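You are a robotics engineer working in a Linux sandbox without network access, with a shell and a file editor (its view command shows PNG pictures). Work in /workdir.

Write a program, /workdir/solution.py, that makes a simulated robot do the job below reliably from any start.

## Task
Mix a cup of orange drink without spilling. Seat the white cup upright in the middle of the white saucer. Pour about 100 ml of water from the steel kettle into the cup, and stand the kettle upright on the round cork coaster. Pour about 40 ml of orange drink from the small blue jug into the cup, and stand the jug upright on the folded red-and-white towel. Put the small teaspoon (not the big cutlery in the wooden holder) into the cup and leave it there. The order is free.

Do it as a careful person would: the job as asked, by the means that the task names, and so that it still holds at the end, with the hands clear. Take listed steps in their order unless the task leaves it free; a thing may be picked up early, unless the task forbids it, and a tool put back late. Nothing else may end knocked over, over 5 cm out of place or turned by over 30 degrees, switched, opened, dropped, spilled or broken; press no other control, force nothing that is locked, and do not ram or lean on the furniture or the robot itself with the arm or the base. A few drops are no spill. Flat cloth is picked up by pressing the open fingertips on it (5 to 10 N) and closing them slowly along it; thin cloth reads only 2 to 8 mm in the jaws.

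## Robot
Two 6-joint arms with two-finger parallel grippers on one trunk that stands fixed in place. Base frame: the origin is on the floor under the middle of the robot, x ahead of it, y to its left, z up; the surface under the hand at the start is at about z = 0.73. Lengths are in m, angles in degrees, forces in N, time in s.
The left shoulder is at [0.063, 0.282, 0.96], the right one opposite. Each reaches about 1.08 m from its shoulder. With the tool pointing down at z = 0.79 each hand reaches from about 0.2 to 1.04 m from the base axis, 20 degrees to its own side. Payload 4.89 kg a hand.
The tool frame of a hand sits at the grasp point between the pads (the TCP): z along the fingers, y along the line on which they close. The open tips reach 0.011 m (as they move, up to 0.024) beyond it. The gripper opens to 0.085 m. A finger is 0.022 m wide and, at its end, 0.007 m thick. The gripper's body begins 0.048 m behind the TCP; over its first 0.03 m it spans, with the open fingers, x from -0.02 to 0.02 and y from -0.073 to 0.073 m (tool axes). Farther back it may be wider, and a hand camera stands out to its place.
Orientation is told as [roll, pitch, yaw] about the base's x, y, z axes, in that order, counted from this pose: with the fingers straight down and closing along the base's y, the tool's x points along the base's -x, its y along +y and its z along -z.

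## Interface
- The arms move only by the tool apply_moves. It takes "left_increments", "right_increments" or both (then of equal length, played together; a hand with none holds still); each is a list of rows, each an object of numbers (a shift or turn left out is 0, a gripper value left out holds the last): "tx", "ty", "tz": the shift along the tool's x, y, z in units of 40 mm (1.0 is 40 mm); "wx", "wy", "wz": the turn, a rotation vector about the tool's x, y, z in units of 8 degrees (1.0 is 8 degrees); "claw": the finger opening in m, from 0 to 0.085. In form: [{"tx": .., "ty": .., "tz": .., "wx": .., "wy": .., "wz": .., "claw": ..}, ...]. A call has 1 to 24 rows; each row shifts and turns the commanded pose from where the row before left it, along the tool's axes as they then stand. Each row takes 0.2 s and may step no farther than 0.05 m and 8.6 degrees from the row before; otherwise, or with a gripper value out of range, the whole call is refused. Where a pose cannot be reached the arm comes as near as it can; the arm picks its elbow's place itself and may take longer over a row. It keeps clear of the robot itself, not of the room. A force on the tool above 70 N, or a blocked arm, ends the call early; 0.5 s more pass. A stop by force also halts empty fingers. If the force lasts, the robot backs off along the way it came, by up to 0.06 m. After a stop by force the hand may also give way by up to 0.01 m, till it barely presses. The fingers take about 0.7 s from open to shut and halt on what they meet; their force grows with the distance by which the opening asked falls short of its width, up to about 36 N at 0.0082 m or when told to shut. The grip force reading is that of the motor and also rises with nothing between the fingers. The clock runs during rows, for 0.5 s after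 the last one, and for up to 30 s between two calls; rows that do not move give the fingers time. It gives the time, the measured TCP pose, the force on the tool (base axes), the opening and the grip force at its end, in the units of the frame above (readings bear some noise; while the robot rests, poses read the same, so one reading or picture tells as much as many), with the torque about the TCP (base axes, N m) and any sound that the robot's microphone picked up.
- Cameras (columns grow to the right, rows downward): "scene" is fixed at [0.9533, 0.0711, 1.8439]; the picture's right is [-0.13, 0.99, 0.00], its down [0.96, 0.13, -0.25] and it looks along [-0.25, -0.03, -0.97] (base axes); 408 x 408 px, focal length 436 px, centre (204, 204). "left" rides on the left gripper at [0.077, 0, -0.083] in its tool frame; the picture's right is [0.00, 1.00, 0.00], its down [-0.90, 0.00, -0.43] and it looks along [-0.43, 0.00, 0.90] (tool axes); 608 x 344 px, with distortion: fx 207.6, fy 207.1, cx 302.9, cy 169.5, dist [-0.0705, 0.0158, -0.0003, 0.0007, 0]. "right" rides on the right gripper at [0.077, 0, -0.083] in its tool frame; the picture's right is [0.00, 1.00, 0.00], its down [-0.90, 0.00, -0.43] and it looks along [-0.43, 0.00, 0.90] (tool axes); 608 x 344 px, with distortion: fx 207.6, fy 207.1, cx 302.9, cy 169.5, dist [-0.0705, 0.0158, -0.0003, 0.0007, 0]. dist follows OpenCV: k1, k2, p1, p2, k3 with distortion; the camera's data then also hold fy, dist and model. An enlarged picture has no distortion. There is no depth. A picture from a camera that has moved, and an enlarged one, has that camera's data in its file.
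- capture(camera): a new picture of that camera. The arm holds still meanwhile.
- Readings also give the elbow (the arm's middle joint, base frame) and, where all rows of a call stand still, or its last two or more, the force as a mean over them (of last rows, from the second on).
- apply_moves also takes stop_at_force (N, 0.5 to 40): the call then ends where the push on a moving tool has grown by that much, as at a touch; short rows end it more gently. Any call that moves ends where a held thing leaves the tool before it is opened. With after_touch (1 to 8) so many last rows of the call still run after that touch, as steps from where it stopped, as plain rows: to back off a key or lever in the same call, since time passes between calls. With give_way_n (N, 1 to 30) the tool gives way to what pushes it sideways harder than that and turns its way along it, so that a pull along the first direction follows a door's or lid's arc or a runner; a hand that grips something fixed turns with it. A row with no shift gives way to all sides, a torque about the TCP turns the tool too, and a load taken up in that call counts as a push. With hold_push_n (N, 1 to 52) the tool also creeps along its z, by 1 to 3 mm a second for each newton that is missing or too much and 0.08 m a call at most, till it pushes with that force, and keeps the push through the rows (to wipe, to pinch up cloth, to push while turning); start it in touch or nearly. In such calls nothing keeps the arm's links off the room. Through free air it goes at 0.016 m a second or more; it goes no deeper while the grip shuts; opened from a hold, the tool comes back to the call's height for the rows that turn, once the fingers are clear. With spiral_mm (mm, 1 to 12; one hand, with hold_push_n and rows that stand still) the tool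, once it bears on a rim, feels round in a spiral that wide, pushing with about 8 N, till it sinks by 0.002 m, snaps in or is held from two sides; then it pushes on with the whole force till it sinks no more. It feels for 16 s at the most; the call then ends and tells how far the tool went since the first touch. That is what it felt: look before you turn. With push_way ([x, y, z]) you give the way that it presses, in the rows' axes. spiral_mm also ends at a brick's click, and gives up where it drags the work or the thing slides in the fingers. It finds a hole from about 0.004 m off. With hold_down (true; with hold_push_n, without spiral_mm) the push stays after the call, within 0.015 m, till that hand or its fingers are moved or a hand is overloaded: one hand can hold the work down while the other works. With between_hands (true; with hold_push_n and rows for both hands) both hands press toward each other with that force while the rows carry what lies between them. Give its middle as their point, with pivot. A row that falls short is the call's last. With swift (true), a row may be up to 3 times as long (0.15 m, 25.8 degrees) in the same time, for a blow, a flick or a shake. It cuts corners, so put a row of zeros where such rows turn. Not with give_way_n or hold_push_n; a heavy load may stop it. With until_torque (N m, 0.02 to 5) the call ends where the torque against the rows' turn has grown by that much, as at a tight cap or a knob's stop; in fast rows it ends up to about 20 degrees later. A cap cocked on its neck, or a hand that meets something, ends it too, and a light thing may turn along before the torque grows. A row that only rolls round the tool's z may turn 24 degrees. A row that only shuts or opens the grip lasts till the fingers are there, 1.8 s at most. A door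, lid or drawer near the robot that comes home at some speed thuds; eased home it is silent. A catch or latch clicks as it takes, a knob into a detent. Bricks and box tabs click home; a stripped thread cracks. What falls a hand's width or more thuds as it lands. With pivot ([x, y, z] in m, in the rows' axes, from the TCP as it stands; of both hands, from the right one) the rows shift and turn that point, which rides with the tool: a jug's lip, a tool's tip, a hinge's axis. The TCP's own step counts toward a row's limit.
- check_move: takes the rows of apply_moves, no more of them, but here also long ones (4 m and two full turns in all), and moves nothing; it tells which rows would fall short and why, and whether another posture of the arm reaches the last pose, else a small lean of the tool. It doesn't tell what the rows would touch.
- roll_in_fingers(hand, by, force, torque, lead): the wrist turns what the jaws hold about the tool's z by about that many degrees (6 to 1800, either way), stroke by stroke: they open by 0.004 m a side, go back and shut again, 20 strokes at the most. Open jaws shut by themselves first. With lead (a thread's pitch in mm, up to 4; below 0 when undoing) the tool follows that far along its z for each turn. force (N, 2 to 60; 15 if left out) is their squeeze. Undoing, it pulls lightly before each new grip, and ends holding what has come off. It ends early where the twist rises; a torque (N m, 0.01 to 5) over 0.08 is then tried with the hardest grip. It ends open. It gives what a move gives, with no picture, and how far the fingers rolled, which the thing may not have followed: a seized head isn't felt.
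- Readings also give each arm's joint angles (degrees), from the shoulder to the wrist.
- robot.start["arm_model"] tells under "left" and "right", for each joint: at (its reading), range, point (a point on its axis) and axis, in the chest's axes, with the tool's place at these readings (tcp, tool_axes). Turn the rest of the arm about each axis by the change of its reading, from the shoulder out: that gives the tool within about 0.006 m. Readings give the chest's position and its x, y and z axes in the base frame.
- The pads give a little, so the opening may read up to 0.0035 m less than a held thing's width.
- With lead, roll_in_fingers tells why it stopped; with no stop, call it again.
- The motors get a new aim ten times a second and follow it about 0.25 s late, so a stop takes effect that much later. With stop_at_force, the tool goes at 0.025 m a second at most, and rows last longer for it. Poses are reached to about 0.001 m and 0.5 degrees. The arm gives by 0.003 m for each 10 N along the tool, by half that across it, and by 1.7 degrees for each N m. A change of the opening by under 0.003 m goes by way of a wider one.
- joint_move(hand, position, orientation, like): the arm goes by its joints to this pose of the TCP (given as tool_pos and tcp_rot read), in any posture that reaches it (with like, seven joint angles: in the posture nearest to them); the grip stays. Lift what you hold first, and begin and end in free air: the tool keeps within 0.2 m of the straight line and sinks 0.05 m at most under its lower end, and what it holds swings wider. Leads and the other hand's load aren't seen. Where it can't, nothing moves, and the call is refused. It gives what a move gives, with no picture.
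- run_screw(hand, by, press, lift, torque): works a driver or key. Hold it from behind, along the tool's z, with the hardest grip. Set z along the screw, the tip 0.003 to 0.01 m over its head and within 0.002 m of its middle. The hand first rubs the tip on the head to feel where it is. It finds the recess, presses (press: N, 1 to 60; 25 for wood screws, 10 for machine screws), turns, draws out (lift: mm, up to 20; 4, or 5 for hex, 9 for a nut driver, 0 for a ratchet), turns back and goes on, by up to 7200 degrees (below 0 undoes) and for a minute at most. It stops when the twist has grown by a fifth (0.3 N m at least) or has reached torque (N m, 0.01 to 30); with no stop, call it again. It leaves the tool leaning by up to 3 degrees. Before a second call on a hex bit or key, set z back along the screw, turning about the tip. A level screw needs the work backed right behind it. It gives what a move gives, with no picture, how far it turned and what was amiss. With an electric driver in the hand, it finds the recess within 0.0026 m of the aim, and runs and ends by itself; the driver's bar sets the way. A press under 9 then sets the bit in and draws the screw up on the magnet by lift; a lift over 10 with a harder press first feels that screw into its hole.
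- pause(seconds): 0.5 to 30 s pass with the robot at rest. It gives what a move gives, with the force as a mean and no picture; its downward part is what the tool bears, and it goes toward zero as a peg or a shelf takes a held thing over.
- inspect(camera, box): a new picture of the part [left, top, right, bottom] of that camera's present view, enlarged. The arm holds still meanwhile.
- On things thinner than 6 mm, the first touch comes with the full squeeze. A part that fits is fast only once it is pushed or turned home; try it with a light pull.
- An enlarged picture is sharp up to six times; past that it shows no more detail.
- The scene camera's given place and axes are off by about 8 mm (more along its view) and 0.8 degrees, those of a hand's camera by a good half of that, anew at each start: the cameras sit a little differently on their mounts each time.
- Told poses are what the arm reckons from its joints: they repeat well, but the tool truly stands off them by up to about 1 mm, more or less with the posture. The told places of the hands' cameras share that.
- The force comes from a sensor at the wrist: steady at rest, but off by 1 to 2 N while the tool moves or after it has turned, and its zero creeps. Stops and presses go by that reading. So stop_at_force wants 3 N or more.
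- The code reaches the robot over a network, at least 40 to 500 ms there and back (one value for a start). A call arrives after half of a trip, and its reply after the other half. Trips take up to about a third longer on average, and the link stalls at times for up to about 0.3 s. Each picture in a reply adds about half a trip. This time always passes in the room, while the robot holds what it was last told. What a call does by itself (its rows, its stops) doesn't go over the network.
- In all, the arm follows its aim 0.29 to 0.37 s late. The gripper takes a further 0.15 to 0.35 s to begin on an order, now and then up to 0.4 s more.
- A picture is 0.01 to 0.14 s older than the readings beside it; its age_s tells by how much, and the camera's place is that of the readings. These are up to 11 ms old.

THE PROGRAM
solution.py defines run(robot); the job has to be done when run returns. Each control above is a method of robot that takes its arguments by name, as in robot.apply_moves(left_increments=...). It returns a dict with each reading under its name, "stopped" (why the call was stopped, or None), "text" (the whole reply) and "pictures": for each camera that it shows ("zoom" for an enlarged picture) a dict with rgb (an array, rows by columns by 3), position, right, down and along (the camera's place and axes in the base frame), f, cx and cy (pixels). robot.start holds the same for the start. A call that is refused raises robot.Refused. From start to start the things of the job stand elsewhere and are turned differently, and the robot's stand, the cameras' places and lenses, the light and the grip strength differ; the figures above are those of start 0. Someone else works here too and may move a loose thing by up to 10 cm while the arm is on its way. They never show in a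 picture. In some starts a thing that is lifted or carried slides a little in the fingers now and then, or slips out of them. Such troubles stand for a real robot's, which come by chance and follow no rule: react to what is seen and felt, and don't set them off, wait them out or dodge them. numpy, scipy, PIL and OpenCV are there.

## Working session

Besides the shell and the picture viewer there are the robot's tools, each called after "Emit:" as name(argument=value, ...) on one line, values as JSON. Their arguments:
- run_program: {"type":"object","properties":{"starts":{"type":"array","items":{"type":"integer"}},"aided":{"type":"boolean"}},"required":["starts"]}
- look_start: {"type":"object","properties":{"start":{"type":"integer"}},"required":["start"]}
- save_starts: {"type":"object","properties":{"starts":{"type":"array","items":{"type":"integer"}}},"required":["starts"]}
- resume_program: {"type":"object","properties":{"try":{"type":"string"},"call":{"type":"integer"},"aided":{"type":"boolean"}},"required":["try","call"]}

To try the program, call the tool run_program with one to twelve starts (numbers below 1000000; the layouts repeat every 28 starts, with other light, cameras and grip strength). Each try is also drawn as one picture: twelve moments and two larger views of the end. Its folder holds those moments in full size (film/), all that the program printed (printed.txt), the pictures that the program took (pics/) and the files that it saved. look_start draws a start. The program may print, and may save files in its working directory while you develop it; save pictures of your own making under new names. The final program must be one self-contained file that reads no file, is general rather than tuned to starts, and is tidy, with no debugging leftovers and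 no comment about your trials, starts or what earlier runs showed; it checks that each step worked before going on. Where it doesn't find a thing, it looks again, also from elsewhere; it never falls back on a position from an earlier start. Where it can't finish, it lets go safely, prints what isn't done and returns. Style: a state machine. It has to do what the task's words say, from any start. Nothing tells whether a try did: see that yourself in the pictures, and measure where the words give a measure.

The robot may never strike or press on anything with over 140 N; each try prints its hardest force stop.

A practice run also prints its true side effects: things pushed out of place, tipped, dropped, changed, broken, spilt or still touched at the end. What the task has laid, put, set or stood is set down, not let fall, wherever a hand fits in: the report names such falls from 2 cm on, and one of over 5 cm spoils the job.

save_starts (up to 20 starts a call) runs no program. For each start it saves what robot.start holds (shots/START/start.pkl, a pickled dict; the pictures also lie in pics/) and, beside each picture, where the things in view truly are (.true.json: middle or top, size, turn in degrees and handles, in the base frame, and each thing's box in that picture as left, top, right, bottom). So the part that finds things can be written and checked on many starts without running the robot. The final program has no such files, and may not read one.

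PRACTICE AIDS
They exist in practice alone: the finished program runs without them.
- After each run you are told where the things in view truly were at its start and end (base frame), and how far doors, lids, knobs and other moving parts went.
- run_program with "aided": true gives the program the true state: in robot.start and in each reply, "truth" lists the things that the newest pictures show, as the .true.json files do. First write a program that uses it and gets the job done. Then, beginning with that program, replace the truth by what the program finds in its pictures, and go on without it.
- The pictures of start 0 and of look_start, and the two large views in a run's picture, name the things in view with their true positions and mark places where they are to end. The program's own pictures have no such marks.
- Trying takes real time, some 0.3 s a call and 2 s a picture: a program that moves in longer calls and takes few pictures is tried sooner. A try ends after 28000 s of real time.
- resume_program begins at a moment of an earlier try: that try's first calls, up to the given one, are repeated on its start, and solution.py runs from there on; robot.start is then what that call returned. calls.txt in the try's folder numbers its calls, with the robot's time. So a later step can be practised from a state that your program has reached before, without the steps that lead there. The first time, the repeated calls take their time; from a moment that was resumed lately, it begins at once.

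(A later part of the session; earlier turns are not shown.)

```bash
cd /workdir; for s in 3 7 8 9 11 14 16 18 19 21 23; do echo "== $s"; grep -E "kettle" runs/020_start$s/log.txt | grep -E " (take|track|lower|let_go|spot) " | awk '/ take /{n=0} / track /{n++; l=$0; if(n==1||n==3)print; next} / lower /{if(l)print l; l=""} {print}' | sed -E 's/^ *[0-9.]+ //; s/kettle \[[^]]*\] //; s/True //' | cut -c1-125 | head -11; done
```

```text
== 3
#211 spot 0.8 0.75 y-69 t0.0 err[ 2 -1  1] dy-0.4 true_t0.0
#218 take right w0.0288 F[-1.3  2.8  0.3] z[0. 1. 0.] y-69 t0.0 err[-2  1  1] dy-0.4 true_t0.0
#224 track 0.76 k1 y-48 t22.4 err[-4  0  2] dy0.7 true_t22.1 w0.0333 Fz-13.6
#228 track 0.82 k1 y-50 t42.2 err[2 1 1] dy-0.3 true_t41.9 w0.0308 Fz-12.8
#300 track 0.23 k7 y-32 t0.1 err[-1  0  3] dy-0.0 true_t0.6 w0.0311 Fz-11.7
#302 lower touch dz [-3.504  2.374  3.23 ] F[ 0.8 -0.1 -8.3] w0.0308 y-32 t1.9 err[-1  0  4] dy0.2 true_t1.0
#302 let_go y-32 t0.0 err[-4  0 -2] dy0.4 true_t1.0
#309 spot 0.78 0.79 y-32 t0.0 err[1 0 1] dy-0.5 true_t0.0
#486 spot 0.79 0.8 y-32 t0.0 err[1 0 1] dy-0.5 true_t0.0
== 7
#202 spot 0.76 0.84 y96 t0.0 err[1 1 1] dy0.7 true_t0.0
#209 take right w0.0285 F[ 0.8 -3.3 -1.6] z[-0. -1. -0.] y96 t0.0 err[-1 -2  1] dy-0.3 true_t0.0
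#221 track 0.75 k1 y166 t20.6 err[1 1 4] dy-0.4 true_t22.0 w0.0349 Fz-8.0
#225 track 0.76 k1 y167 t42.5 err[ -4 -12  -1] dy-2.8 true_t43.8 w0.0314 Fz-6.5
#299 track 0.69 k1 y77 t2.0 err[ 0 -2 -1] dy0.2 true_t1.8 w0.0355 Fz-12.7
#301 lower touch dz [ 0.12  -3.833  3.747] F[ 1.5  1.9 -6. ] w0.0349 y79 t2.0 err[-1 -2  2] dy0.2 true_t2.1
#301 let_go y79 t0.0 err[-3 -4 -5] dy0.0 true_t2.1
#308 spot 0.72 0.79 y78 t0.0 err[0 1 1] dy-0.8 true_t0.0
#341 spot 0.71 0.79 y78 t0.0 err[0 1 1] dy-0.8 true_t0.0
== 8
#198 spot 0.75 0.81 y88 t0.0 err[1 1 1] dy0.1 true_t0.0
#205 take right w0.028 F[ 1.2  0.7 -0.4] z[-0. -1. -0.] y88 t0.0 err[-1 -2  1] dy0.1 true_t0.0
#214 track 0.78 k1 y172 t23.6 err[ -8 -15   0] dy-2.9 true_t24.8 w0.0444 Fz-15.3
#218 track 0.71 k1 y-179 t43.9 err[ -1 -10   0] dy-1.5 true_t46.2 w0.0416 Fz-15.7
#340 track 0.65 k3 y103 t2.6 err[ 0 -1  0] dy-0.1 true_t1.3 w0.0423 Fz-11.6
#342 lower touch dz [ 1.079 -4.542  3.734] F[-1.   0.9 -8.1] w0.042 y105 t2.3 err[-1  0  1] dy-0.1 true_t2.7
#342 let_go y105 t0.0 err[ 0 -3 -6] dy0.1 true_t2.7
#349 spot 0.79 0.71 y105 t0.0 err[0 2 1] dy0.1 true_t0.0
#373 spot 0.78 0.72 y105 t0.0 err[0 2 1] dy0.1 true_t0.0
== 9
#277 spot 0.72 0.75 y-101 t0.0 err[2 0 1] dy-0.5 true_t0.0
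#284 take right w0.0293 F[-0.5 -1.3 -2.7] z[0. 1. 0.] y-101 t0.0 err[ 4  3 -1] dy-0.5 true_t0.0
#290 track 0.72 k1 y-82 t20.8 err[-2  2  5] dy0.4 true_t21.3 w0.0328 Fz-13.7
#294 track 0.73 k1 y-85 t44.5 err[ 4 -1  1] dy-1.0 true_t44.3 w0.03 Fz-13.9
#408 track 0.83 k1 y-83 t26.1 err[ 1 -1  2] dy-0.2 true_t25.8 w0.03 Fz-12.4
#412 lower touch dz [-1.714  2.713  4.416] F[ 1.  -0.7 -7.4] w0.0312 y-101 t1.8 err[-4 -2  2] dy0.9 true_t1.6
#412 let_go y-101 t0.0 err[-3  1 -5] dy0.6 true_t1.6
#419 spot 0.73 0.76 y-103 t0.0 err[ 2 -1  1] dy-1.0 true_t0.0
#426 take right w0.0293 F[ 1.3  0.  -0.3] z[0. 1. 0.] y-103 t0.0 err[4 2 1] dy-1.0 true_t0.0
#435 track 0.22 k7 y-101 t3.0 err[1 3 4] dy-0.3 true_t1.6 w0.0335 Fz-12.9
#435 track 0.22 k7 y-101 t3.0 err[1 3 4] dy-0.3 true_t1.6 w0.0335 Fz-12.9
== 11
#246 spot 0.78 0.66 y-13 t0.0 err[2 0 1] dy0.3 true_t0.0
#251 take right w0.0459 F[-2.7  3.8  1.8] z[ 0.489  0.208 -0.847] y-13 t0.0 err[ 3 10  0] dy-3.7 true_t0.0
#252 let_go y-57 t0.2 err[26 19  0] dy-11.7 true_t0.0
#256 spot 0.82 0.81 y-46 t0.0 err[2 1 1] dy-0.7 true_t0.0
#263 take right w0.0289 F[-2.   1.3 -0.7] z[0. 1. 0.] y-46 t0.0 err[-1  4  1] dy-0.7 true_t0.0
#270 track 0.7 k1 y-93 t20.6 err[1 0 1] dy-0.1 true_t20.7 w0.0366 Fz-12.2
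#274 track 0.81 k1 y-96 t44.9 err[ 1 -1 -1] dy0.0 true_t44.6 w0.0344 Fz-12.2
#346 track 0.75 k1 y-50 t1.2 err[1 1 1] dy-0.3 true_t1.8 w0.0359 Fz-11.9
#348 lower touch dz [-4.994  6.889  7.552] F[ 0.1  0.2 -7.4] w0.0344 y-51 t4.0 err[ 1 -1  8] dy-0.1 true_t2.2
#348 let_go y-51 t0.0 err[-2  3 -5] dy-0.3 true_t2.2
#355 spot 0.81 0.75 y-51 t0.0 err[1 0 1] dy0.2 true_t0.0
== 14
#204 spot 0.69 0.79 y125 t0.0 err[ 2 -1  1] dy0.4 true_t0.0
#211 take right w0.0284 F[-0.5  0.  -3.1] z[-0. -1. -0.] y125 t0.0 err[ 0 -3 -1] dy0.4 true_t0.0
#221 track 0.4 k7 y164 t21.2 err[-1 -3  2] dy-1.1 true_t22.1 w0.0408 Fz-14.0
#225 track 0.67 k1 y168 t47.4 err[ 0 -2  1] dy-0.9 true_t48.2 w0.0399 Fz-14.0
#323 track 0.69 k1 y122 t2.8 err[0 2 1] dy-0.3 true_t2.5 w0.042 Fz-12.6
#325 lower touch dz [ 4.006 -5.702  7.425] F[ -0.1  -0.2 -10.5] w0.0411 y124 t3.8 err[-3  1  7] dy-0.9 true_t2.6
#325 let_go y125 t0.0 err[ 0 -4 -6] dy-0.8 true_t2.6
#332 spot 0.81 0.87 y125 t0.0 err[0 0 1] dy-0.2 true_t0.0
#356 spot 0.82 0.86 y125 t0.0 err[0 0 1] dy-0.2 true_t0.0
== 16
#237 spot 0.73 0.78 y-104 t0.0 err[0 0 1] dy-0.6 true_t0.0
#244 take right w0.03 F[ 0.8 -0.7 -0.2] z[0. 1. 0.] y-104 t0.0 err[-1  3  1] dy0.4 true_t0.0
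#250 track False 0.2 k7 y-96 t20.0 err[-8  3 -4] dy3.6 true_t20.1 w0.0355 Fz-13.8
#254 track 0.78 k3 y-100 t43.6 err[-1  0  2] dy0.2 true_t43.9 w0.0317 Fz-13.2
#323 track False 0.33 k7 y-66 t0.5 err[ 2 -3 14] dy-0.1 true_t2.9 w0.0281 Fz-12.0
#325 lower touch dz [-3.785  1.175  4.727] F[ 0.3 -0.5 -8.7] w0.0264 y-65 t2.2 err[-2 -2  4] dy1.0 true_t1.7
#325 let_go y-66 t0.0 err[-3  2 -4] dy0.5 true_t1.7
#332 spot 0.83 0.7 y-66 t0.0 err[0 1 1] dy-0.3 true_t0.0
#356 spot 0.8 0.65 y-66 t0.0 err[0 1 1] dy-0.4 true_t0.0
== 18
#252 spot 0.78 0.83 y-94 t0.0 err[0 1 1] dy-0.2 true_t0.0
#257 take left w0.0508 F[ 3.2 -2.1  1. ] z[ 0.209  0.588 -0.781] y-94 t0.0 err[2 0 1] dy-2.2 true_t0.0
#259 let_go y-154 t0.6 err[ 58 -65   3] dy-25.8 true_t0.0
#263 spot 0.74 0.8 y-128 t0.0 err[0 1 1] dy-0.4 true_t0.0
#265 spot 0.73 0.8 y-128 t0.0 err[0 0 1] dy-0.3 true_t0.0
#272 take left w0.0289 F[-0.6 -1.5 -3.4] z[0. 1. 0.] y-128 t0.0 err[0 3 0] dy-0.3 true_t0.0
#279 track 0.16 k7 y-139 t20.0 err[ 2 -3  2] dy-0.2 true_t20.5 w0.0468 Fz-13.6
#283 track 0.17 k7 y-145 t45.5 err[-1  1  5] dy1.2 true_t46.8 w0.0445 Fz-13.3
#318 track 0.17 k7 y-144 t28.0 err[ 2 -2  5] dy0.6 true_t29.3 w0.0364 Fz-12.9
#323 lower touch dz [ 1.398  2.075 -3.482] F[  1.   -0.7 -10.3] w0.0452 y-143 t1.1 err[  6 -11  -3] dy-2.1 true_t0.0
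#323 let_go y-143 t0.0 err[  6 -10   0] dy-2.1 true_t0.0
== 19
#229 spot 0.82 0.86 y-49 t0.0 err[2 1 1] dy-0.7 true_t0.0
#234 take right w0.0488 F[1.8 4.1 2. ] z[ 0.457  0.407 -0.791] y-49 t0.0 err[ 4 -1  0] dy-0.7 true_t0.0
#235 let_go y-78 t0.4 err[58 24  2] dy-18.3 true_t0.0
#239 spot 0.82 0.86 y-60 t0.0 err[1 0 1] dy-0.3 true_t0.0
#246 take right w0.0284 F[-1.2  1.4 -3.1] z[0. 1. 0.] y-60 t0.0 err[0 4 0] dy-0.3 true_t0.0
#252 track 0.79 k1 y-45 t22.0 err[-1  1  2] dy0.2 true_t21.8 w0.0372 Fz-13.9
#256 track 0.76 k1 y-49 t44.8 err[-3  2  1] dy-0.0 true_t44.9 w0.0352 Fz-14.1
#383 track False 0.36 k7 y-47 t0.2 err[ 3  8 -3] dy-2.3 true_t1.7 w0.0364 Fz-12.5
#385 lower touch dz [-6.387  3.915  4.397] F[-0.3  0.1 -9. ] w0.0384 y-47 t3.3 err[11 11  4] dy-4.3 true_t2.1
#385 let_go y-47 t0.0 err[ 9 14 -5] dy-4.3 true_t2.1
#392 spot 0.79 0.83 y-43 t0.0 err[0 1 1] dy-0.1 true_t0.0
== 21
#247 spot 0.81 0.9 y-12 t0.0 err[-1  1  1] dy-0.2 true_t0.0
#252 take right w0.0391 F[ 0.  -0.1  0.6] z[ 0.259  0.    -0.966] y-12 t0.0 err[0 0 1] dy-0.2 true_t0.0
#253 let_go y-42 t0.0 err[6 7 0] dy-2.6 true_t0.0
#257 spot 0.81 0.87 y-39 t0.0 err[0 1 1] dy0.1 true_t0.0
#264 take right w0.0284 F[-2.2  0.5 -0.5] z[0. 1. 0.] y-39 t0.0 err[-2  2  1] dy-0.9 true_t0.0
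#271 track 0.37 k7 y-91 t20.5 err[ 1 -3 -1] dy-0.6 true_t19.7 w0.0461 Fz-15.7
#275 track 0.75 k1 y-98 t44.2 err[ 3 -1  0] dy-0.3 true_t44.5 w0.042 Fz-17.1
#369 track False 0.33 k7 y-80 t1.7 err[ 16   5 -11] dy-4.6 true_t1.7 w0.0444 Fz-13.2
#371 lower touch False dz [-0.907  1.998 -5.774] F[ 1.5 -2.8  0.5] w0.0444 y-80 t1.6 err[ 16   6 -10] dy-4.5 true_t3.5
#373 lower touch False dz [-1.263  0.218 -7.152] F[ 1.6 -2.1  0.1] w0.0452 y-80 t1.3 err[ 16   6 -12] dy-4.7 true_t3.5
#375 lower touch False dz [-0.194  3.857 -4.734] F[ 1.3 -2.3  1.1] w0.0447 y-80 t2.1 err[16  5 -9] dy-4.7 true_t3.6
== 23
#231 spot 0.75 0.83 y-81 t0.0 err[ 2 -1  1] dy-0.6 true_t0.0
#238 take right w0.0281 F[-0.4  3.1  0.2] z[0. 1. 0.] y-81 t0.0 err[2 2 1] dy-0.6 true_t0.0
#245 track False 0.18 k7 y-48 t20.1 err[19 21 -5] dy-7.5 true_t20.6 w0.0444 Fz-13.3
#249 track 0.81 k1 y-48 t46.7 err[4 1 0] dy-0.4 true_t47.1 w0.0432 Fz-13.5
#326 track False 0.42 k7 y-62 t0.2 err[28 17 -9] dy-8.3 true_t4.6 w0.0505 Fz-12.0
#328 lower touch False dz [-3.773  2.716 -5.395] F[ 1.7 -1.6 -2.9] w0.0499 y-63 t2.2 err[29 15 -5] dy-8.2 true_t3.5
#330 lower touch False dz [-8.293 12.004  4.59 ] F[ 1.5 -2.4 -2.6] w0.0467 y-62 t6.1 err[25  9 10] dy-7.3 true_t1.8
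#332 lower touch False dz [-9.183 16.869 10.629] F[ 2.1 -1.9 -1.5] w0.042 y-62 t8.5 err[20  1 21] dy-6.4 true_t0.0
#340 lower touch False dz [-13.195  16.466  13.246] F[-0.4 -0.9  2.5] w0.0389 y-54 t8.7 err[16  0 24] dy-5.0 true_t0.0
#342 lower touch dz [-11.671  14.333  14.273] F[-0.3  0.8 -3.3] w0.0339 y-54 t8.2 err[10 -3 24] dy-3.0 true_t0.0
#342 let_go y-54 t0.0 err[5 4 1] dy-3.0 true_t0.0
```

```bash
cd /workdir; nproc; wc src/*.py; cat src/10_head.py src/20_things.py src/30_sight.py
```

```text
2
  174   676  5227 src/10_head.py
  224  1559 10716 src/20_things.py
  278  1739 14320 src/30_sight.py
  229  1242 11230 src/40_arm.py
  134   835  7112 src/50_room.py
  175  1116  9551 src/60_eyes.py
  164  1011  8902 src/70_plans.py
  209  1037 10021 src/80_hands.py
  189   692  7778 src/90_job.py
 1776  9907 84857 total
"""Mix a cup of orange drink: cup on saucer, drink and water into it, teaspoon in.

The hand cameras find each thing by fitting its shape to the pictures. One hand pours while
the other watches the level in the cup. The job runs as a state machine (see Job, at the end).
Lengths are in metres, angles in degrees, volumes in millilitres; poses are 4 x 4 matrices.
"""
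import itertools
import math
import time
import warnings
from collections import Counter
from contextlib import contextmanager, suppress
from typing import NamedTuple

import cv2
import numpy as np
from scipy.optimize import least_squares
from scipy.spatial.transform import Rotation

warnings.filterwarnings("ignore", message="Gimbal lock")

DRINK_ML = 40.0
WATER_ML = 100.0


class Trouble(Exception):
    """A step did not work out."""


def first(options, complaint):
    for option in options:
        return option
    raise Trouble(complaint)


def exists(options):
    return next(iter(options), None) is not None


# ---------------------------------------------------------------- geometry

X, Y, Z = np.eye(3)
TOOL_DOWN = np.diag([-1.0, 1.0, -1.0])


def heading(degrees):
    a = np.radians(degrees)
    return np.stack([np.cos(a), np.sin(a), np.zeros_like(a)], axis=-1)


def bearing(vector):
    return math.degrees(math.atan2(vector[1], vector[0]))


def wrap(degrees):
    return (degrees + 180.0) % 360.0 - 180.0


def unit(vector):
    return vector / np.linalg.norm(vector, axis=-1, keepdims=True)


def pose_of(place, axes=np.eye(3)):
    pose = np.eye(4)
    pose[:3, :3], pose[:3, 3] = axes, place
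    return pose


def turn(axis, degrees):
    return pose_of((0, 0, 0), Rotation.from_rotvec(axis * degrees, degrees=True).as_matrix())


def turn_about(point, axis, degrees):
    return pose_of(point) @ turn(axis, degrees) @ pose_of(-point)


def nudge(step):
    """The pose of a shift (first three numbers) and a rotation vector (last three)."""
    return pose_of(step[:3], Rotation.from_rotvec(step[3:], degrees=True).as_matrix())


def standing(place, yaw):
    return pose_of(place) @ turn(Z, yaw)


def pointing(place, z, x):
    """The pose at a place with its z along z and its x as near to x as may be."""
    z = unit(np.asarray(z, float))
    x = unit(x - z * (x @ z))
    return pose_of(place, np.column_stack([x, np.cross(z, x), z]))


def yaw_of(pose):
    return bearing(pose[:3, 1]) - 90.0


def tilt_of(pose):
    return math.degrees(math.acos(min(1.0, pose[2, 2])))


def carried(pose, points):
    return points @ pose[:3, :3].T + pose[:3, 3]


def apart(a, b):
    """The distance and the angle between two poses, or two stacks of them."""
    trace = np.einsum("...ij,...ij->...", a[..., :3, :3], b[..., :3, :3])
    angle = np.degrees(np.arccos(np.clip((trace - 1) / 2, -1, 1)))
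    return np.linalg.norm(a[..., :3, 3] - b[..., :3, 3], axis=-1), angle


def flat_distance(a, b):
    return float(np.linalg.norm(a[:2, 3] - b[:2, 3]))


def between(a, b, shares):
    shares = np.atleast_1d(shares)[:, None]
    spin = Rotation.from_matrix(b[:3, :3] @ a[:3, :3].T).as_rotvec()
    poses = np.tile(np.eye(4), (len(shares), 1, 1))
    poses[:, :3, :3] = Rotation.from_rotvec(shares * spin).as_matrix() @ a[:3, :3]
    poses[:, :3, 3] = a[:3, 3] + shares * (b[:3, 3] - a[:3, 3])
    return poses


def line(*poses):
    """A dense path of straight legs through these poses."""
    path = [poses[0][None]]
    for a, b in zip(poses, poses[1:]):
        distance, angle = apart(a, b)
        count = max(1, math.ceil(distance / 0.015), math.ceil(angle / 4))
        path.append(between(a, b, np.arange(1, count + 1) / count))
    return np.concatenate(path)


def legs(poses, stride):
    """A path in pieces of about a stride or 25 degrees; a piece goes up or down, or else across."""
    distance, angle = apart(poses[:-1], poses[1:])
    lengths = np.maximum(distance / stride, angle / 25)
    steep = np.abs(np.diff(poses[:, 2, 3])) > 0.9 * distance
    steps, start, length = np.flatnonzero(lengths > 0.002), 0, 0.0
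    for step, following in zip(steps, [*steps[1:], None]):
        length += lengths[step]
        if following is None or steep[following] != steep[step] or length + lengths[following] > 1.1:
            yield poses[start:step + 2]
            start, length = step + 1, 0.0


def raised(pose, height):
    return pose_of(Z * height) @ pose


def backed(pose, distance):
    return pose @ pose_of(-Z * distance)


def rings(profile, count):
    """Points round the z axis for each (radius, height) of a profile."""
    around = heading(np.arange(count) * 360.0 / count)
    return np.concatenate([around * radius + Z * height for radius, height in profile])


def balls(points, radius):
    points = np.asarray(points, float)
    return np.column_stack([points, np.full(len(points), radius)])


def ball_gaps(a, b):
    """For each ball of a (in any array), the gap to the nearest of the list of balls b."""
    squares = (a[..., :3] ** 2).sum(-1)[..., None] + (b[:, :3] ** 2).sum(-1) - 2 * a[..., :3] @ b[:, :3].T
    return (np.sqrt(np.maximum(squares, 0)) - b[:, 3]).min(-1) - a[..., 3]


def carried_balls(pose, spheres):
    return np.column_stack([carried(pose, spheres[:, :3]), spheres[:, 3]])

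# ---------------------------------------------------------------- the things

TABLE = 0.73
TABLE_CORNERS = np.array([(0.33, -0.48), (1.12, 0.58)])
OPEN = 0.085
FAST, CAREFUL, SLOW, CREEP = (0.040, 7.5), (0.025, 5.0), (0.008, 2.5), (0.002, 1.0)    # metres and degrees a row


def tube(*sections):
    """Convex links of a handle in the xz plane, from (x, z, width, thickness) in millimetres."""
    sections = np.array(sections) / 1000
    centres = sections[:, [0]] * X + sections[:, [1]] * Z
    across = np.cross(unit(np.gradient(centres, axis=0)), Y)
    around = heading(np.arange(16) * 22.5)[:, :2].T[..., None]
    cos, sin = np.sign(around) * np.abs(around) ** 0.7
    cuts = [centre + cos * Y * width / 2 + sin * way * thickness / 2
            for centre, way, (width, thickness) in zip(centres, across, sections[:, 2:])]
    return [np.concatenate(pair) for pair in zip(cuts, cuts[1:])]


def lathe(*profile):
    """A round convex part, from (radius, height) in millimetres."""
    return rings(np.array(profile) / 1000, 60)


def block(half, bottom, top):
    return np.array(list(itertools.product((-half, half), (-half, half), (bottom, top)))) / 1000


class Grasp(NamedTuple):
    """A tool pose in the frame of a thing that it carries, and how the hand comes to it.

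    A hook is a grasp from the side, with the wrist turned over and one finger through a handle.
    """
    pose: np.ndarray
    opening: float
    standoff: float
    hook: bool = False

    def approach(self, pose):
        """Where the open hand waits, and where it shuts, with the thing at a pose."""
        return backed(pose @ self.pose, self.standoff), pose @ self.pose

    def swing(self, angle):
        """How the thing moves, in its own frame, as it swings in the fingers."""
        return turn_about(self.pose[:3, 3], Y if self.hook else self.pose[:3, 1], angle)


class Thing:
    """A kind of thing, in a frame under its axis with x toward its handle, and where it is.

    parts: the convex parts that show its material, at about the height level;
    columns: upright cylinders (x, radius, top) that cover it where it stands;
    bulk: balls that cover it in a hand; widths: what the grip reads when it holds it;
    firm: the least reading at which it is held well enough to go on with;
    seat: the height at which it bears another thing; press: the push (N) that shows it is set down;
    lift: how high it is carried; stride: how far between two checks of the grip; pace: how fast;
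    hover: how high it is held to see the support below it; leeway: how far off its middle it may stand;
    play: how it may shift and turn in the fingers; slips: (drop, swing) at which it is sought there.
    """

    yaws, least_score, least_share = range(0, 360, 6), 0.4, 0.42
    firm, lift, stride, pace, hover = 0.0, 0.035, 0.035, SLOW, 0.035
    slips = sorted(itertools.product((0, 0.01, 0.02, 0.03, 0.04), (0, 15, -15, 30, -30)),
                   key=lambda slip: 1000 * slip[0] + abs(slip[1]))

    def __init__(self, support=None):
        self.support = support
        self.pose = None
        self.held = False

    @property
    def place(self):
        return self.pose[:3, 3]

    @property
    def goal(self):
        """The place on its support where it is to stand."""
        return self.support.place + Z * self.support.seat

    @property
    def near_parts(self):
        """The parts by which it is known from close by."""
        return self.parts

    def pinches(self):
        """Grasps with which it can be turned on the spot."""
        return self.grasps()

    def gives(self, grasp, before, after):
        """How it has moved in a grasp, in its own frame, when the opening has changed so."""
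        return np.eye(4)


class Pouring(NamedTuple):
    """The tilts of a pour, and how it is led."""
    first: float        # at which the vessel comes to the cup
    dry: float          # up to which surely nothing runs
    flowing: float      # near which it begins to run
    last: float         # beyond which too much would run
    reach: float        # that the hand must be able to give, with the play in the grip
    step: float         # by which it is tilted between two looks
    top_rate: float     # millilitres a second at which it is tilted no further
    watch_angle: float  # between the stream and the best line of sight


class Cup(Thing):
    name, material, level, press, widths = "cup", "white", 0.062, 4.0, (0.0025, 0.014)
    play, leeway = (0.004, 0.004, 0.008, 5, 5, 5), 0.007
    parts = [lathe((46.4, 63), (45, 64))] + tube(
        (44, 54, 7.5, 7), (56, 58, 7.5, 7), (68, 53, 7.5, 7), (72, 44, 7.5, 7), (67, 30, 7.5, 7))
    near_parts = [lathe((25, 0), (33.5, 10), (39, 20), (42, 30), (43.5, 40), (44.7, 50), (46.4, 63), (45, 64))]
    columns = [(0, 0.047, 0.064), (0.06, 0.016, 0.062)]
    bulk = np.concatenate([balls(rings([(0.028, 0.046), (0.016, 0.018)], 6), 0.02), [(0.06, 0, 0.042, 0.018)]])
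    inside = np.array([(23, 5.5), (30.5, 11), (35.5, 20), (38.4, 30), (40, 40), (41.2, 50), (42.3, 63)]) / 1000

    def grasps(self):
        """Pinches of the wall, along its slope."""
        return [Grasp(pointing(0.043 * heading(azimuth) + 0.054 * Z, -Z - 0.12 * heading(azimuth),
                               heading(azimuth + side)), 0.035, 0.06)
                for azimuth in range(60, 301, 30) for side in (90, -90)]


class Saucer(Thing):
    name, material, level, yaws, seat = "saucer", "white", 0.019, (0,), 0.005
    parts = [lathe((35, 0), (73.3, 19), (72, 20.5))]
    columns = [(0, 0.074, 0.022)]


class Coaster(Thing):
    name, material, level, yaws, seat = "coaster", "cork", 0.006, (0,), 0.006
    parts = [lathe((50, 0), (50, 6))]
    columns = [(0, 0.05, 0.006)]


class Towel(Thing):
    name, material, level, yaws, seat = "towel", "cloth", 0.014, range(0, 90, 6), 0.016
    least_score, least_share = 0.3, 0.2
    parts = [block(77, 10, 14)]
    columns = [(0, 0.105, 0.017)]


class Holder(Thing):
    name, material, level, yaws = "cutlery holder", "timber", 0.05, range(0, 90, 10)
    parts = [block(42, 0, 92)]
    columns = [(0, 0.075, 0.16)]


class Jug(Thing):
    name, material, level, press, widths = "jug", "blue", 0.08, 5.0, (0.055, 0.078)
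    parts = [lathe((26, 0), (33.5, 18), (37, 35), (36, 55), (29.5, 80)),
             np.concatenate([lathe((29.5, 80), (31.7, 99)), [(-0.038, 0.003, 0.1), (-0.038, -0.003, 0.1)]])
             ] + tube((31, 83, 13, 7), (46, 89, 13, 7), (61, 86, 13, 7), (71, 75, 13, 7),
                      (72.5, 64, 13, 7), (67.5, 49, 13, 7), (55, 35, 13, 7), (39, 27, 13, 7))
    columns = [(0, 0.039, 0.1), (0.058, 0.018, 0.095)]
    bulk = np.concatenate([balls(rings([(0.019, 0.012), (0.02, 0.088)], 6), 0.013),
                           [(0, 0, 0.04, 0.038), (0.055, 0, 0.07, 0.022), (0.05, 0, 0.04, 0.016)]])
    lip = np.array([-0.039, 0, 0.1])
    play, leeway, firm = (0.005, 0.001, 0.008, 1, 8, 3), 0.03, 0.0635
    pouring = Pouring(first=0, dry=46, flowing=57, last=72, reach=74, step=2.3, top_rate=12, watch_angle=90)

    def grasps(self):
        """From above, across the belly, with the camera over the handle."""
        return [Grasp(pointing(0.0625 * Z, -Z - lean * X, X), OPEN, 0.085) for lean in (0.32, 0.16)]

    def pinches(self):
        return [Grasp(pointing(0.068 * Z, -Z, side * X), OPEN, 0.085) for side in (1, -1)]

    def gives(self, grasp, before, after):
        """It narrows up to its neck, so the fingers close as it slides down."""
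        return pose_of(Z * 2.6 * (max(after, 0.0615) - max(before, 0.0615)))


class Kettle(Thing):
    name, material, level, press, widths = "kettle", "black", 0.19, 18.0, (0.018, 0.058)
    parts = [lathe((49.5, 195), (33, 199))] + tube(
        (52, 188, 48, 31), (83, 188, 42, 32), (117, 182, 38, 26), (137, 170, 36, 24),
        (145, 152, 33, 25), (147, 114, 31, 26), (143, 79, 31, 27), (131, 52, 31, 28), (110, 35, 31, 30))
    columns = [(0, 0.088, 0.06), (0, 0.083, 0.1), (-0.008, 0.074, 0.205), (0.095, 0.028, 0.205), (0.137, 0.025, 0.195)]
    bulk = np.concatenate([
        balls(rings([(0.074, 0.014)], 14), 0.015), balls(rings([(0.052, 0.05)], 8), 0.034),
        [(0, 0, 0.1, 0.078), (0, 0, 0.148, 0.062), (0.09, 0, 0.185, 0.026), (0.135, 0, 0.168, 0.022),
         (0.147, 0, 0.12, 0.02), (0.142, 0, 0.075, 0.02), (0.118, 0, 0.042, 0.022)]])
    lip = np.array([-0.079, 0, 0.187])
    play, leeway = (0.003, 0.003, 0.003, 4, 4, 4), 0.022
    pouring = Pouring(first=20, dry=48, flowing=64, last=73, reach=90, step=1.1, top_rate=18, watch_angle=50)
    lift, stride, pace, hover = 0.06, 0.09, CAREFUL, 0.14
    slips = [(0, swing) for swing in (0, -5, 5, -10, 10, -15, 15)]
    near_parts = parts[1:]

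    def grasps(self):
        """Level from the side, one finger through the handle: a pinch cannot hold it upright."""
        return [Grasp(pointing((0.147, 0.022 * side, 0.145), side * Y, Z), 0.06, 0.09, hook=True) for side in (1, -1)]

    def pinches(self):
        """Across the top of the handle, clear of the switch, the most upright first."""
        options = []
        for lean, roll, side in itertools.product((0, 20, -15, 40, -30, 60), (0, 12, -12, 24, -24, 36, -36), (1, -1)):
            axes = turn(Y, lean) @ turn(X, roll) @ pointing((0, 0, 0), -Z, side * X)
            for cost, bar in ((0, (0.134, 0, 0.173) if lean >= 0 else (0.125, 0, 0.178)), (20, (0.092, 0, 0.187))):
                grasp = Grasp(backed(pose_of(bar) @ axes, 0.004), OPEN, 0.07)
< truncated lines 389-401 >
...-45, 4, 8, 2), (15, 13, 4.5, 2), (25, 12, 5, 2))
    columns = [(0.047, 0.024, 0.014), (0.01, 0.014, 0.014), (-0.02, 0.014, 0.01), (-0.055, 0.016, 0.006)]
    bulk = balls([(0.055, 0, 0.008), (0.035, 0, 0.008), (0, 0, 0.01)], 0.014)
    tip = np.array([0.07, 0, 0.009])
    stride, pace, slips = 1.0, CAREFUL, []

    def grasps(self):
        """From above, near the end of the handle."""
        return [Grasp(pointing((x, 0, 0.025 + 0.008 * abs(lean)), -Z - lean * X, side * X), 0.028, 0.08)
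                for x, lean in ((-0.042, 0), (-0.034, 0), (-0.046, -0.25), (-0.029, 0.25)) for side in (1, -1)]

# ---------------------------------------------------------------- sight

CELL = 0.003
FIXED = (0, 0, 0, 0, 0, 0)                  # how far a fit may shift and turn a pose
ON_TABLE = (0.02, 0.02, 0, 0, 0, 15)
NEARBY = (0.004, 0.004, 0, 0, 0, 0)
ON_MOUNT = (0.003, 0.003, 0.007, 0.35, 0.35, 0.35)


def ramp(values, zero, one):
    return np.clip((values - zero) / (one - zero), 0, 1).astype(np.float32)


def closed(image, size):
    return cv2.morphologyEx(image, cv2.MORPH_CLOSE, np.ones((size, size)))


def wood_colour(picture):
    """The colour of the lit table, which fills most of the picture."""
    pixels = picture["rgb"].reshape(-1, 3) + 1.0
    tint = np.log(pixels[:, [0, 2]] / pixels[:, [1]])
    wood = tint[:, 0] - tint[:, 1] >= np.percentile(tint[:, 0] - tint[:, 1], 40)
    for _ in range(3):
        usual = np.median(tint[wood], axis=0)
        wood = np.abs(tint - usual).max(1) < 0.08
    return np.exp([usual[0], 0, usual[1]]) * np.percentile(pixels[wood, 1], 75)


class View:
    """A picture without distortion, its camera, and its colours as against the table's."""

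    def __init__(self, picture, mount_error, wood):
        axes = np.column_stack([picture["right"], picture["down"], picture["along"]])
        self.told = pose_of(picture["position"], Rotation.from_matrix(axes).as_matrix())
        self.camera = self.told @ mount_error
        self.focal, self.centre = picture["f"], np.array([picture["cx"], picture["cy"]]) - 0.5
        self.colour = cv2.GaussianBlur((picture["rgb"] / wood).astype(np.float32), (0, 0), 0.8)
        red, green, blue = np.log(cv2.GaussianBlur(self.colour, (0, 0), 0.8) + 0.01).transpose(2, 0, 1)
        self.redness, self.blueness, self.light = red - green, blue - green, (red + green + blue) / 3
        self.hidden = np.zeros(self.light.shape, np.uint8)

    def hide(self, spheres):
        """Leave out of account what these balls cover."""
        ahead = (spheres[:, :3] - self.camera[:3, 3]) @ self.camera[:3, 2] > spheres[:, 3] + 0.03
        for *centre, radius in spheres[ahead]:
            facing = pointing(centre, centre - self.camera[:3, 3], self.camera[:3, 0])
            self.hide_hull(carried(facing, rings([(radius, 0)], 12)))

    def hide_thing(self, thing):
        if thing.held:
            self.hide(carried_balls(thing.pose, thing.bulk))
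        else:
            for x, radius, top in thing.columns:
                self.hide_hull(carried(thing.pose, rings([(radius, 0), (radius, top)], 16) + X * x))

    def hide_hull(self, points):
        pixels = np.clip(self.project(points), -5000, 5000).astype(np.int32)
        cv2.fillConvexPoly(self.hidden, cv2.convexHull(pixels), 1)

    def project(self, points, camera=None):
        camera = self.camera if camera is None else camera
        local = (points - camera[:3, 3]) @ camera[:3, :3]
        return self.centre + self.focal * local[..., :2] / np.maximum(local[..., 2:], 1e-3)

    def scale(self, point):
        """Pixels to the metre at a point."""
        return self.focal / max(0.05, (point - self.camera[:3, 3]) @ self.camera[:3, 2])

    def sample(self, image, pixels):
        """An image's values at a grid of pixels; NaN where they are hidden or off the picture."""
        image = image.copy()
        image[self.hidden > 0] = np.nan
        return cv2.remap(image, pixels.astype(np.float32), None, cv2.INTER_LINEAR, borderValue=(np.nan,) * 3)

    def likeness(self, material):
        """From 0 to 1 for each pixel: how much it looks like a material."""
        red, blue, light = self.redness, self.blueness, self.light
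        if material == "white":
            return ramp(np.hypot(red + 0.125, blue - 0.355), 0.26, 0.14) * ramp(light, -2.0, -1.6)
        if material == "blue":
            glaze = ramp(blue - red, 0.55, 0.70) * ramp(light, -2.6, -2.2)
            return closed(np.maximum(glaze, ramp(blue, -0.25, -0.45)), 7)
        if material == "cork":
            red, blue = (cv2.GaussianBlur(tint, (0, 0), 1.5) for tint in (red, blue))
            return ramp(np.hypot(red - 0.18, blue + 0.06), 0.15, 0.08)
        if material == "cloth":
            return closed(ramp(red, 0.3, 0.6) * ramp(blue, 0.05, 0.15), 31)
        if material == "timber":
            return closed(ramp(np.hypot(red - 0.125, blue + 0.3), 0.19, 0.12), 7)
        if material == "black":
            return ramp(light, -1.1, -1.7)
        return ramp(blue - red, 0.1, 0.3)

    def contrast(self, material):
        """An image that drops where the outline of a material is crossed outward."""
        if material in ("white", "blue"):
            return (self.colour[..., 2] - self.colour[..., 1]) * 4
        if material == "steel":
            return (self.blueness - self.redness) * 2
        if material == "black":
            return -np.log(self.colour.mean(2) + 0.1)
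        return self.likeness(material)


def stencil(thing, yaw, eye):
    """Weights for a plan of likeness: the thing's shape as seen from an eye, less a band."""
    shapes = []
    for part in thing.parts:
        rays = carried(turn(Z, yaw), part) - eye
        shapes.append((eye + rays * (thing.level - eye[2]) / rays[:, 2:])[:, :2] / CELL)
    half = math.ceil(np.abs(np.concatenate(shapes)).max()) + 6
    inside = np.zeros((2 * half + 1,) * 2, np.uint8)
    for shape in shapes:
        cv2.fillConvexPoly(inside, cv2.convexHull(((shape + half) * 16).astype(np.int32)), 1, shift=4)
    band = cv2.dilate(inside, cv2.getStructuringElement(cv2.MORPH_ELLIPSE, (11, 11)))
    band -= cv2.dilate(inside, np.ones((3, 3)))
    return (inside / inside.sum() - 1.3 * band / band.sum()).astype(np.float32)


def search(thing, view, low, high):
    """The upright pose between two corners where the thing matches best, and its score."""
    likeness = view.likeness(thing.material)
    eye = Z * (view.camera[2, 3] - TABLE)
    for _ in range(2):
        stencils = [stencil(thing, yaw, eye) for yaw in thing.yaws]
        margin = max(len(weights) for weights in stencils) // 2
        xs, ys = (a + CELL * np.arange(-margin, (b - a) / CELL + margin + 1) for a, b in zip(low, high))
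        plane = np.stack([*np.meshgrid(xs, ys), np.full((len(ys), len(xs)), TABLE + thing.level)], axis=-1)
        plan = np.nan_to_num(view.sample(likeness, view.project(plane)), nan=0.3)
        score, pose = -np.inf, None
        for yaw, weights in zip(thing.yaws, stencils):
            cut = margin - len(weights) // 2
            scores = cv2.matchTemplate(plan[cut:len(ys) - cut, cut:len(xs) - cut], weights, cv2.TM_CCORR)
            _, top, _, (i, j) = cv2.minMaxLoc(scores)
            if top > score:
                score, pose = top, standing((xs[i + margin], ys[j + margin], TABLE), yaw)
        eye = view.camera[:3, 3] - pose[:3, 3]
        low, high = pose[:2, 3] - 0.04, pose[:2, 3] + 0.04
    return score, pose


def outline(view, parts, pose):
    """Points of the parts (in their own frame) on their outline in a view, and its normals."""
    mask = np.zeros(view.light.shape, np.uint8)
    points, normals = [], []
    for part in parts:
        pixels = np.clip(view.project(carried(pose, part)), -5000, 5000).astype(np.float32)
        hull = cv2.convexHull(pixels, returnPoints=False)[:, 0]
        cv2.fillConvexPoly(mask, (pixels[hull] * 16).astype(np.int32), 1, shift=4)
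        ahead = np.roll(hull, -1)
        sides = pixels[ahead] - pixels[hull]
        marks = np.concatenate([[0], np.cumsum(np.linalg.norm(sides, axis=1))])
        at = np.interp(np.arange(0, marks[-1], 0.003 * view.scale(pose[:3, 3])), marks, np.arange(len(marks)))
        side, share = at.astype(int), at[:, None] % 1
        points.append(part[hull[side]] * (1 - share) + part[ahead[side]] * share)
        normals.append(unit(sides[side])[:, ::-1] * [1, -1])
    points, normals = np.concatenate(points), np.concatenate(normals)
    beyond = view.project(carried(pose, points)) + 2.5 * normals
    free = view.sample(mask.astype(np.float32), beyond[None])[0] < 0.5
    return points[free], normals[free]


def edges(view, image, pixels, normals, span):
    """Where the image drops most along each normal, within span pixels, and by how much."""
    steps = np.arange(-math.ceil(span) - 2, math.ceil(span) + 2.1, 0.5)
    profile = view.sample(image, pixels[:, None] + steps[:, None] * normals[:, None])
    drop = np.nan_to_num(profile[:, :-4] - profile[:, 4:])
    peak = 1 + (drop * (1 - 0.4 * np.abs(steps[2:-2]) / span))[:, 1:-1].argmax(1)
    before, top, after = (drop[np.arange(len(drop)), peak + k] for k in (-1, 0, 1))
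    offset = steps[peak + 2] + np.clip(0.25 * (after - before) / np.maximum(2 * top - before - after, 1e-6), -0.5, 0.5)
    return pixels + offset[:, None] * normals, top


def fit(thing, views, pose, freedom=ON_TABLE, mount_freedom=FIXED, pivot=(0, 0, 0),
        spans=(0.010, 0.005, 0.003), parts=None):
    """Lay a thing's outline on the edges in the views.

    Gives its pose, the error of the camera's mount, and the share of the outline that fits.
    """
    sigmas = np.array([*freedom, *mount_freedom], float)
    images = [view.contrast(thing.material) for view in views]

    def state(values):
        steps = np.zeros(12)
        steps[sigmas > 0] = values * sigmas[sigmas > 0]
        return pose @ pose_of(pivot) @ nudge(steps[:6]) @ pose_of(np.negative(pivot)), nudge(steps[6:])

    def misses(values):
        """Distances from the outline to the edges, in millimetres."""
        now, mount = state(values)
        return np.concatenate([
            ((view.project(carried(now, points), view.camera @ mount) - found) * normals).sum(1)
            * 1000 / view.scale(now[:3, 3]) for view, points, normals, found in matches])

    values = np.zeros((sigmas > 0).sum())
    for span in spans:
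        now, mount = state(values)
        matches, count = [], 0
        for view, image in zip(views, images):
            shifted = view.camera @ np.linalg.inv(view.camera @ mount) @ now
            points, normals = outline(view, parts or thing.parts, shifted)
            if len(points):
                pixels = view.project(carried(shifted, points))
                found, drop = edges(view, image, pixels, normals, max(2.0, span * view.scale(now[:3, 3])))
                clear = drop > 0.08
                matches.append((view, points[clear], normals[clear], found[clear]))
                count += len(points)
        if sum(len(match[1]) for match in matches) < 12:
            return pose, np.eye(4), 0.0
        soft = span * 250
        values = least_squares(lambda v: np.concatenate([soft * np.arctan(misses(v) / soft), v]), values).x
    return (*state(values), float((np.abs(misses(values)) < 1.2).sum() / count))


def far_edge(view):
    """The x at which the table ends and the wall begins, or None."""
    xs, ys = np.arange(0.8, 1.5, CELL), np.arange(-0.3, 0.5, 0.01)
    plane = np.stack([*np.meshgrid(xs, ys), np.full((len(ys), len(xs)), TABLE)], axis=-1)
    wood = view.sample(ramp(view.blueness, 0.25, 0.15), view.project(plane))
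    drop = np.nan_to_num(wood[:, :-6] - wood[:, 6:]).mean(0)
    return xs[drop.argmax() + 3] if drop.max() > 0.2 else None


def fit_rim(view, pose, span):
    """The upright cup pose, within span, whose rim lies on the edges; and how well it does."""
    around = heading(np.arange(0, 360, 5.0))
    bands = around * np.array([0.0415, 0.0431, 0.0455, 0.0471])[:, None, None] + 0.0633 * Z
    place = pose[:3, 3]
    for reach, step in ((span, 0.0012), (0.0012, 0.0003)):
        steps = np.arange(-reach, reach + step / 2, step)
        places = place + np.array([(x, y, 0) for x in steps for y in steps])
        light = view.sample(view.light, view.project(places[:, None] + bands.reshape(-1, 3)))
        light = light.reshape(len(places), 2, 2, -1)
        scores = np.nan_to_num(np.minimum(np.abs(light[:, :, 0] - light[:, :, 1]) / 0.1, 1), nan=0.3).mean((1, 2))
        place = places[scores.argmax()]
    return pose_of(place, pose[:3, :3]), float(scores.max())


def in_plain_sight(eye, points):
    """For points inside the cup, and an eye, in its frame: whether the rim lets it see them."""
    crossing = points + (eye - points) * (0.064 - points[..., 2:]) / (eye[2] - points[..., 2:])
    return np.hypot(crossing[..., 0], crossing[..., 1]) < 0.040


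def liquid_volume(view, pose, least):
    """Millilitres in the cup, from the line at which its far wall changes tint; None if there is none.

    The drink is much redder than the wall; thinned with water it is faintly bluer.
    """
    heights = np.arange(Cup.inside[0, 1], 0.059, 0.0002)
    radii = np.interp(heights, Cup.inside[:, 1], Cup.inside[:, 0])
    volumes = np.cumsum(np.pi * radii ** 2) * 0.0002 * 1e6
    eye = carried(np.linalg.inv(pose), view.camera[:3, 3])
    around = heading(bearing(-eye) + np.arange(-70, 71, 2.0))
    shore = around * radii[:, None, None] + Z * heights[:, None, None]
    tint = np.clip(view.redness - view.blueness, -0.9, 0.5)
    steps = np.mean([view.sample(tint, view.project(carried(pose, shore - offset * around)))
                     - view.sample(tint, view.project(carried(pose, shore + offset * around)))
                     for offset in (0.0005, 0.0011, 0.0017, 0.0023)], axis=0)
    seen = in_plain_sight(eye, shore - 0.002 * around) & np.isfinite(steps) & (volumes[:, None] >= least)
    steps = np.array([np.median(row[ok]) if ok.sum() >= 15 else 0.0 for row, ok in zip(steps, seen)])
    if steps.max() < 0.15:
        steps = -steps * (volumes > 20)
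    if steps.max() < 0.02:
        return None
    crest = np.maximum(steps - 0.8 * steps.max(), 0) * (np.abs(heights - heights[steps.argmax()]) < 0.002)
    return float(crest @ volumes / crest.sum())


def handle_shows(before, after, pose):
    """Whether a handle leans over the cup's rim in the second of two like views, and not in the first."""
    slope = np.linspace(0, 0.026, 14)[:, None, None]
    points = carried(pose, heading(np.arange(0, 360, 1.5)) * (0.048 + slope) + Z * (0.068 + slope))
    change = np.abs(np.subtract(*(view.sample(np.log(view.colour + 0.05), view.project(points))
                                  for view in (before, after)))).max(-1)
    streaks = np.median(np.nan_to_num(change), axis=0)
    return (streaks - np.maximum(np.roll(streaks, 10), np.roll(streaks, -10))).max() > 0.2
```

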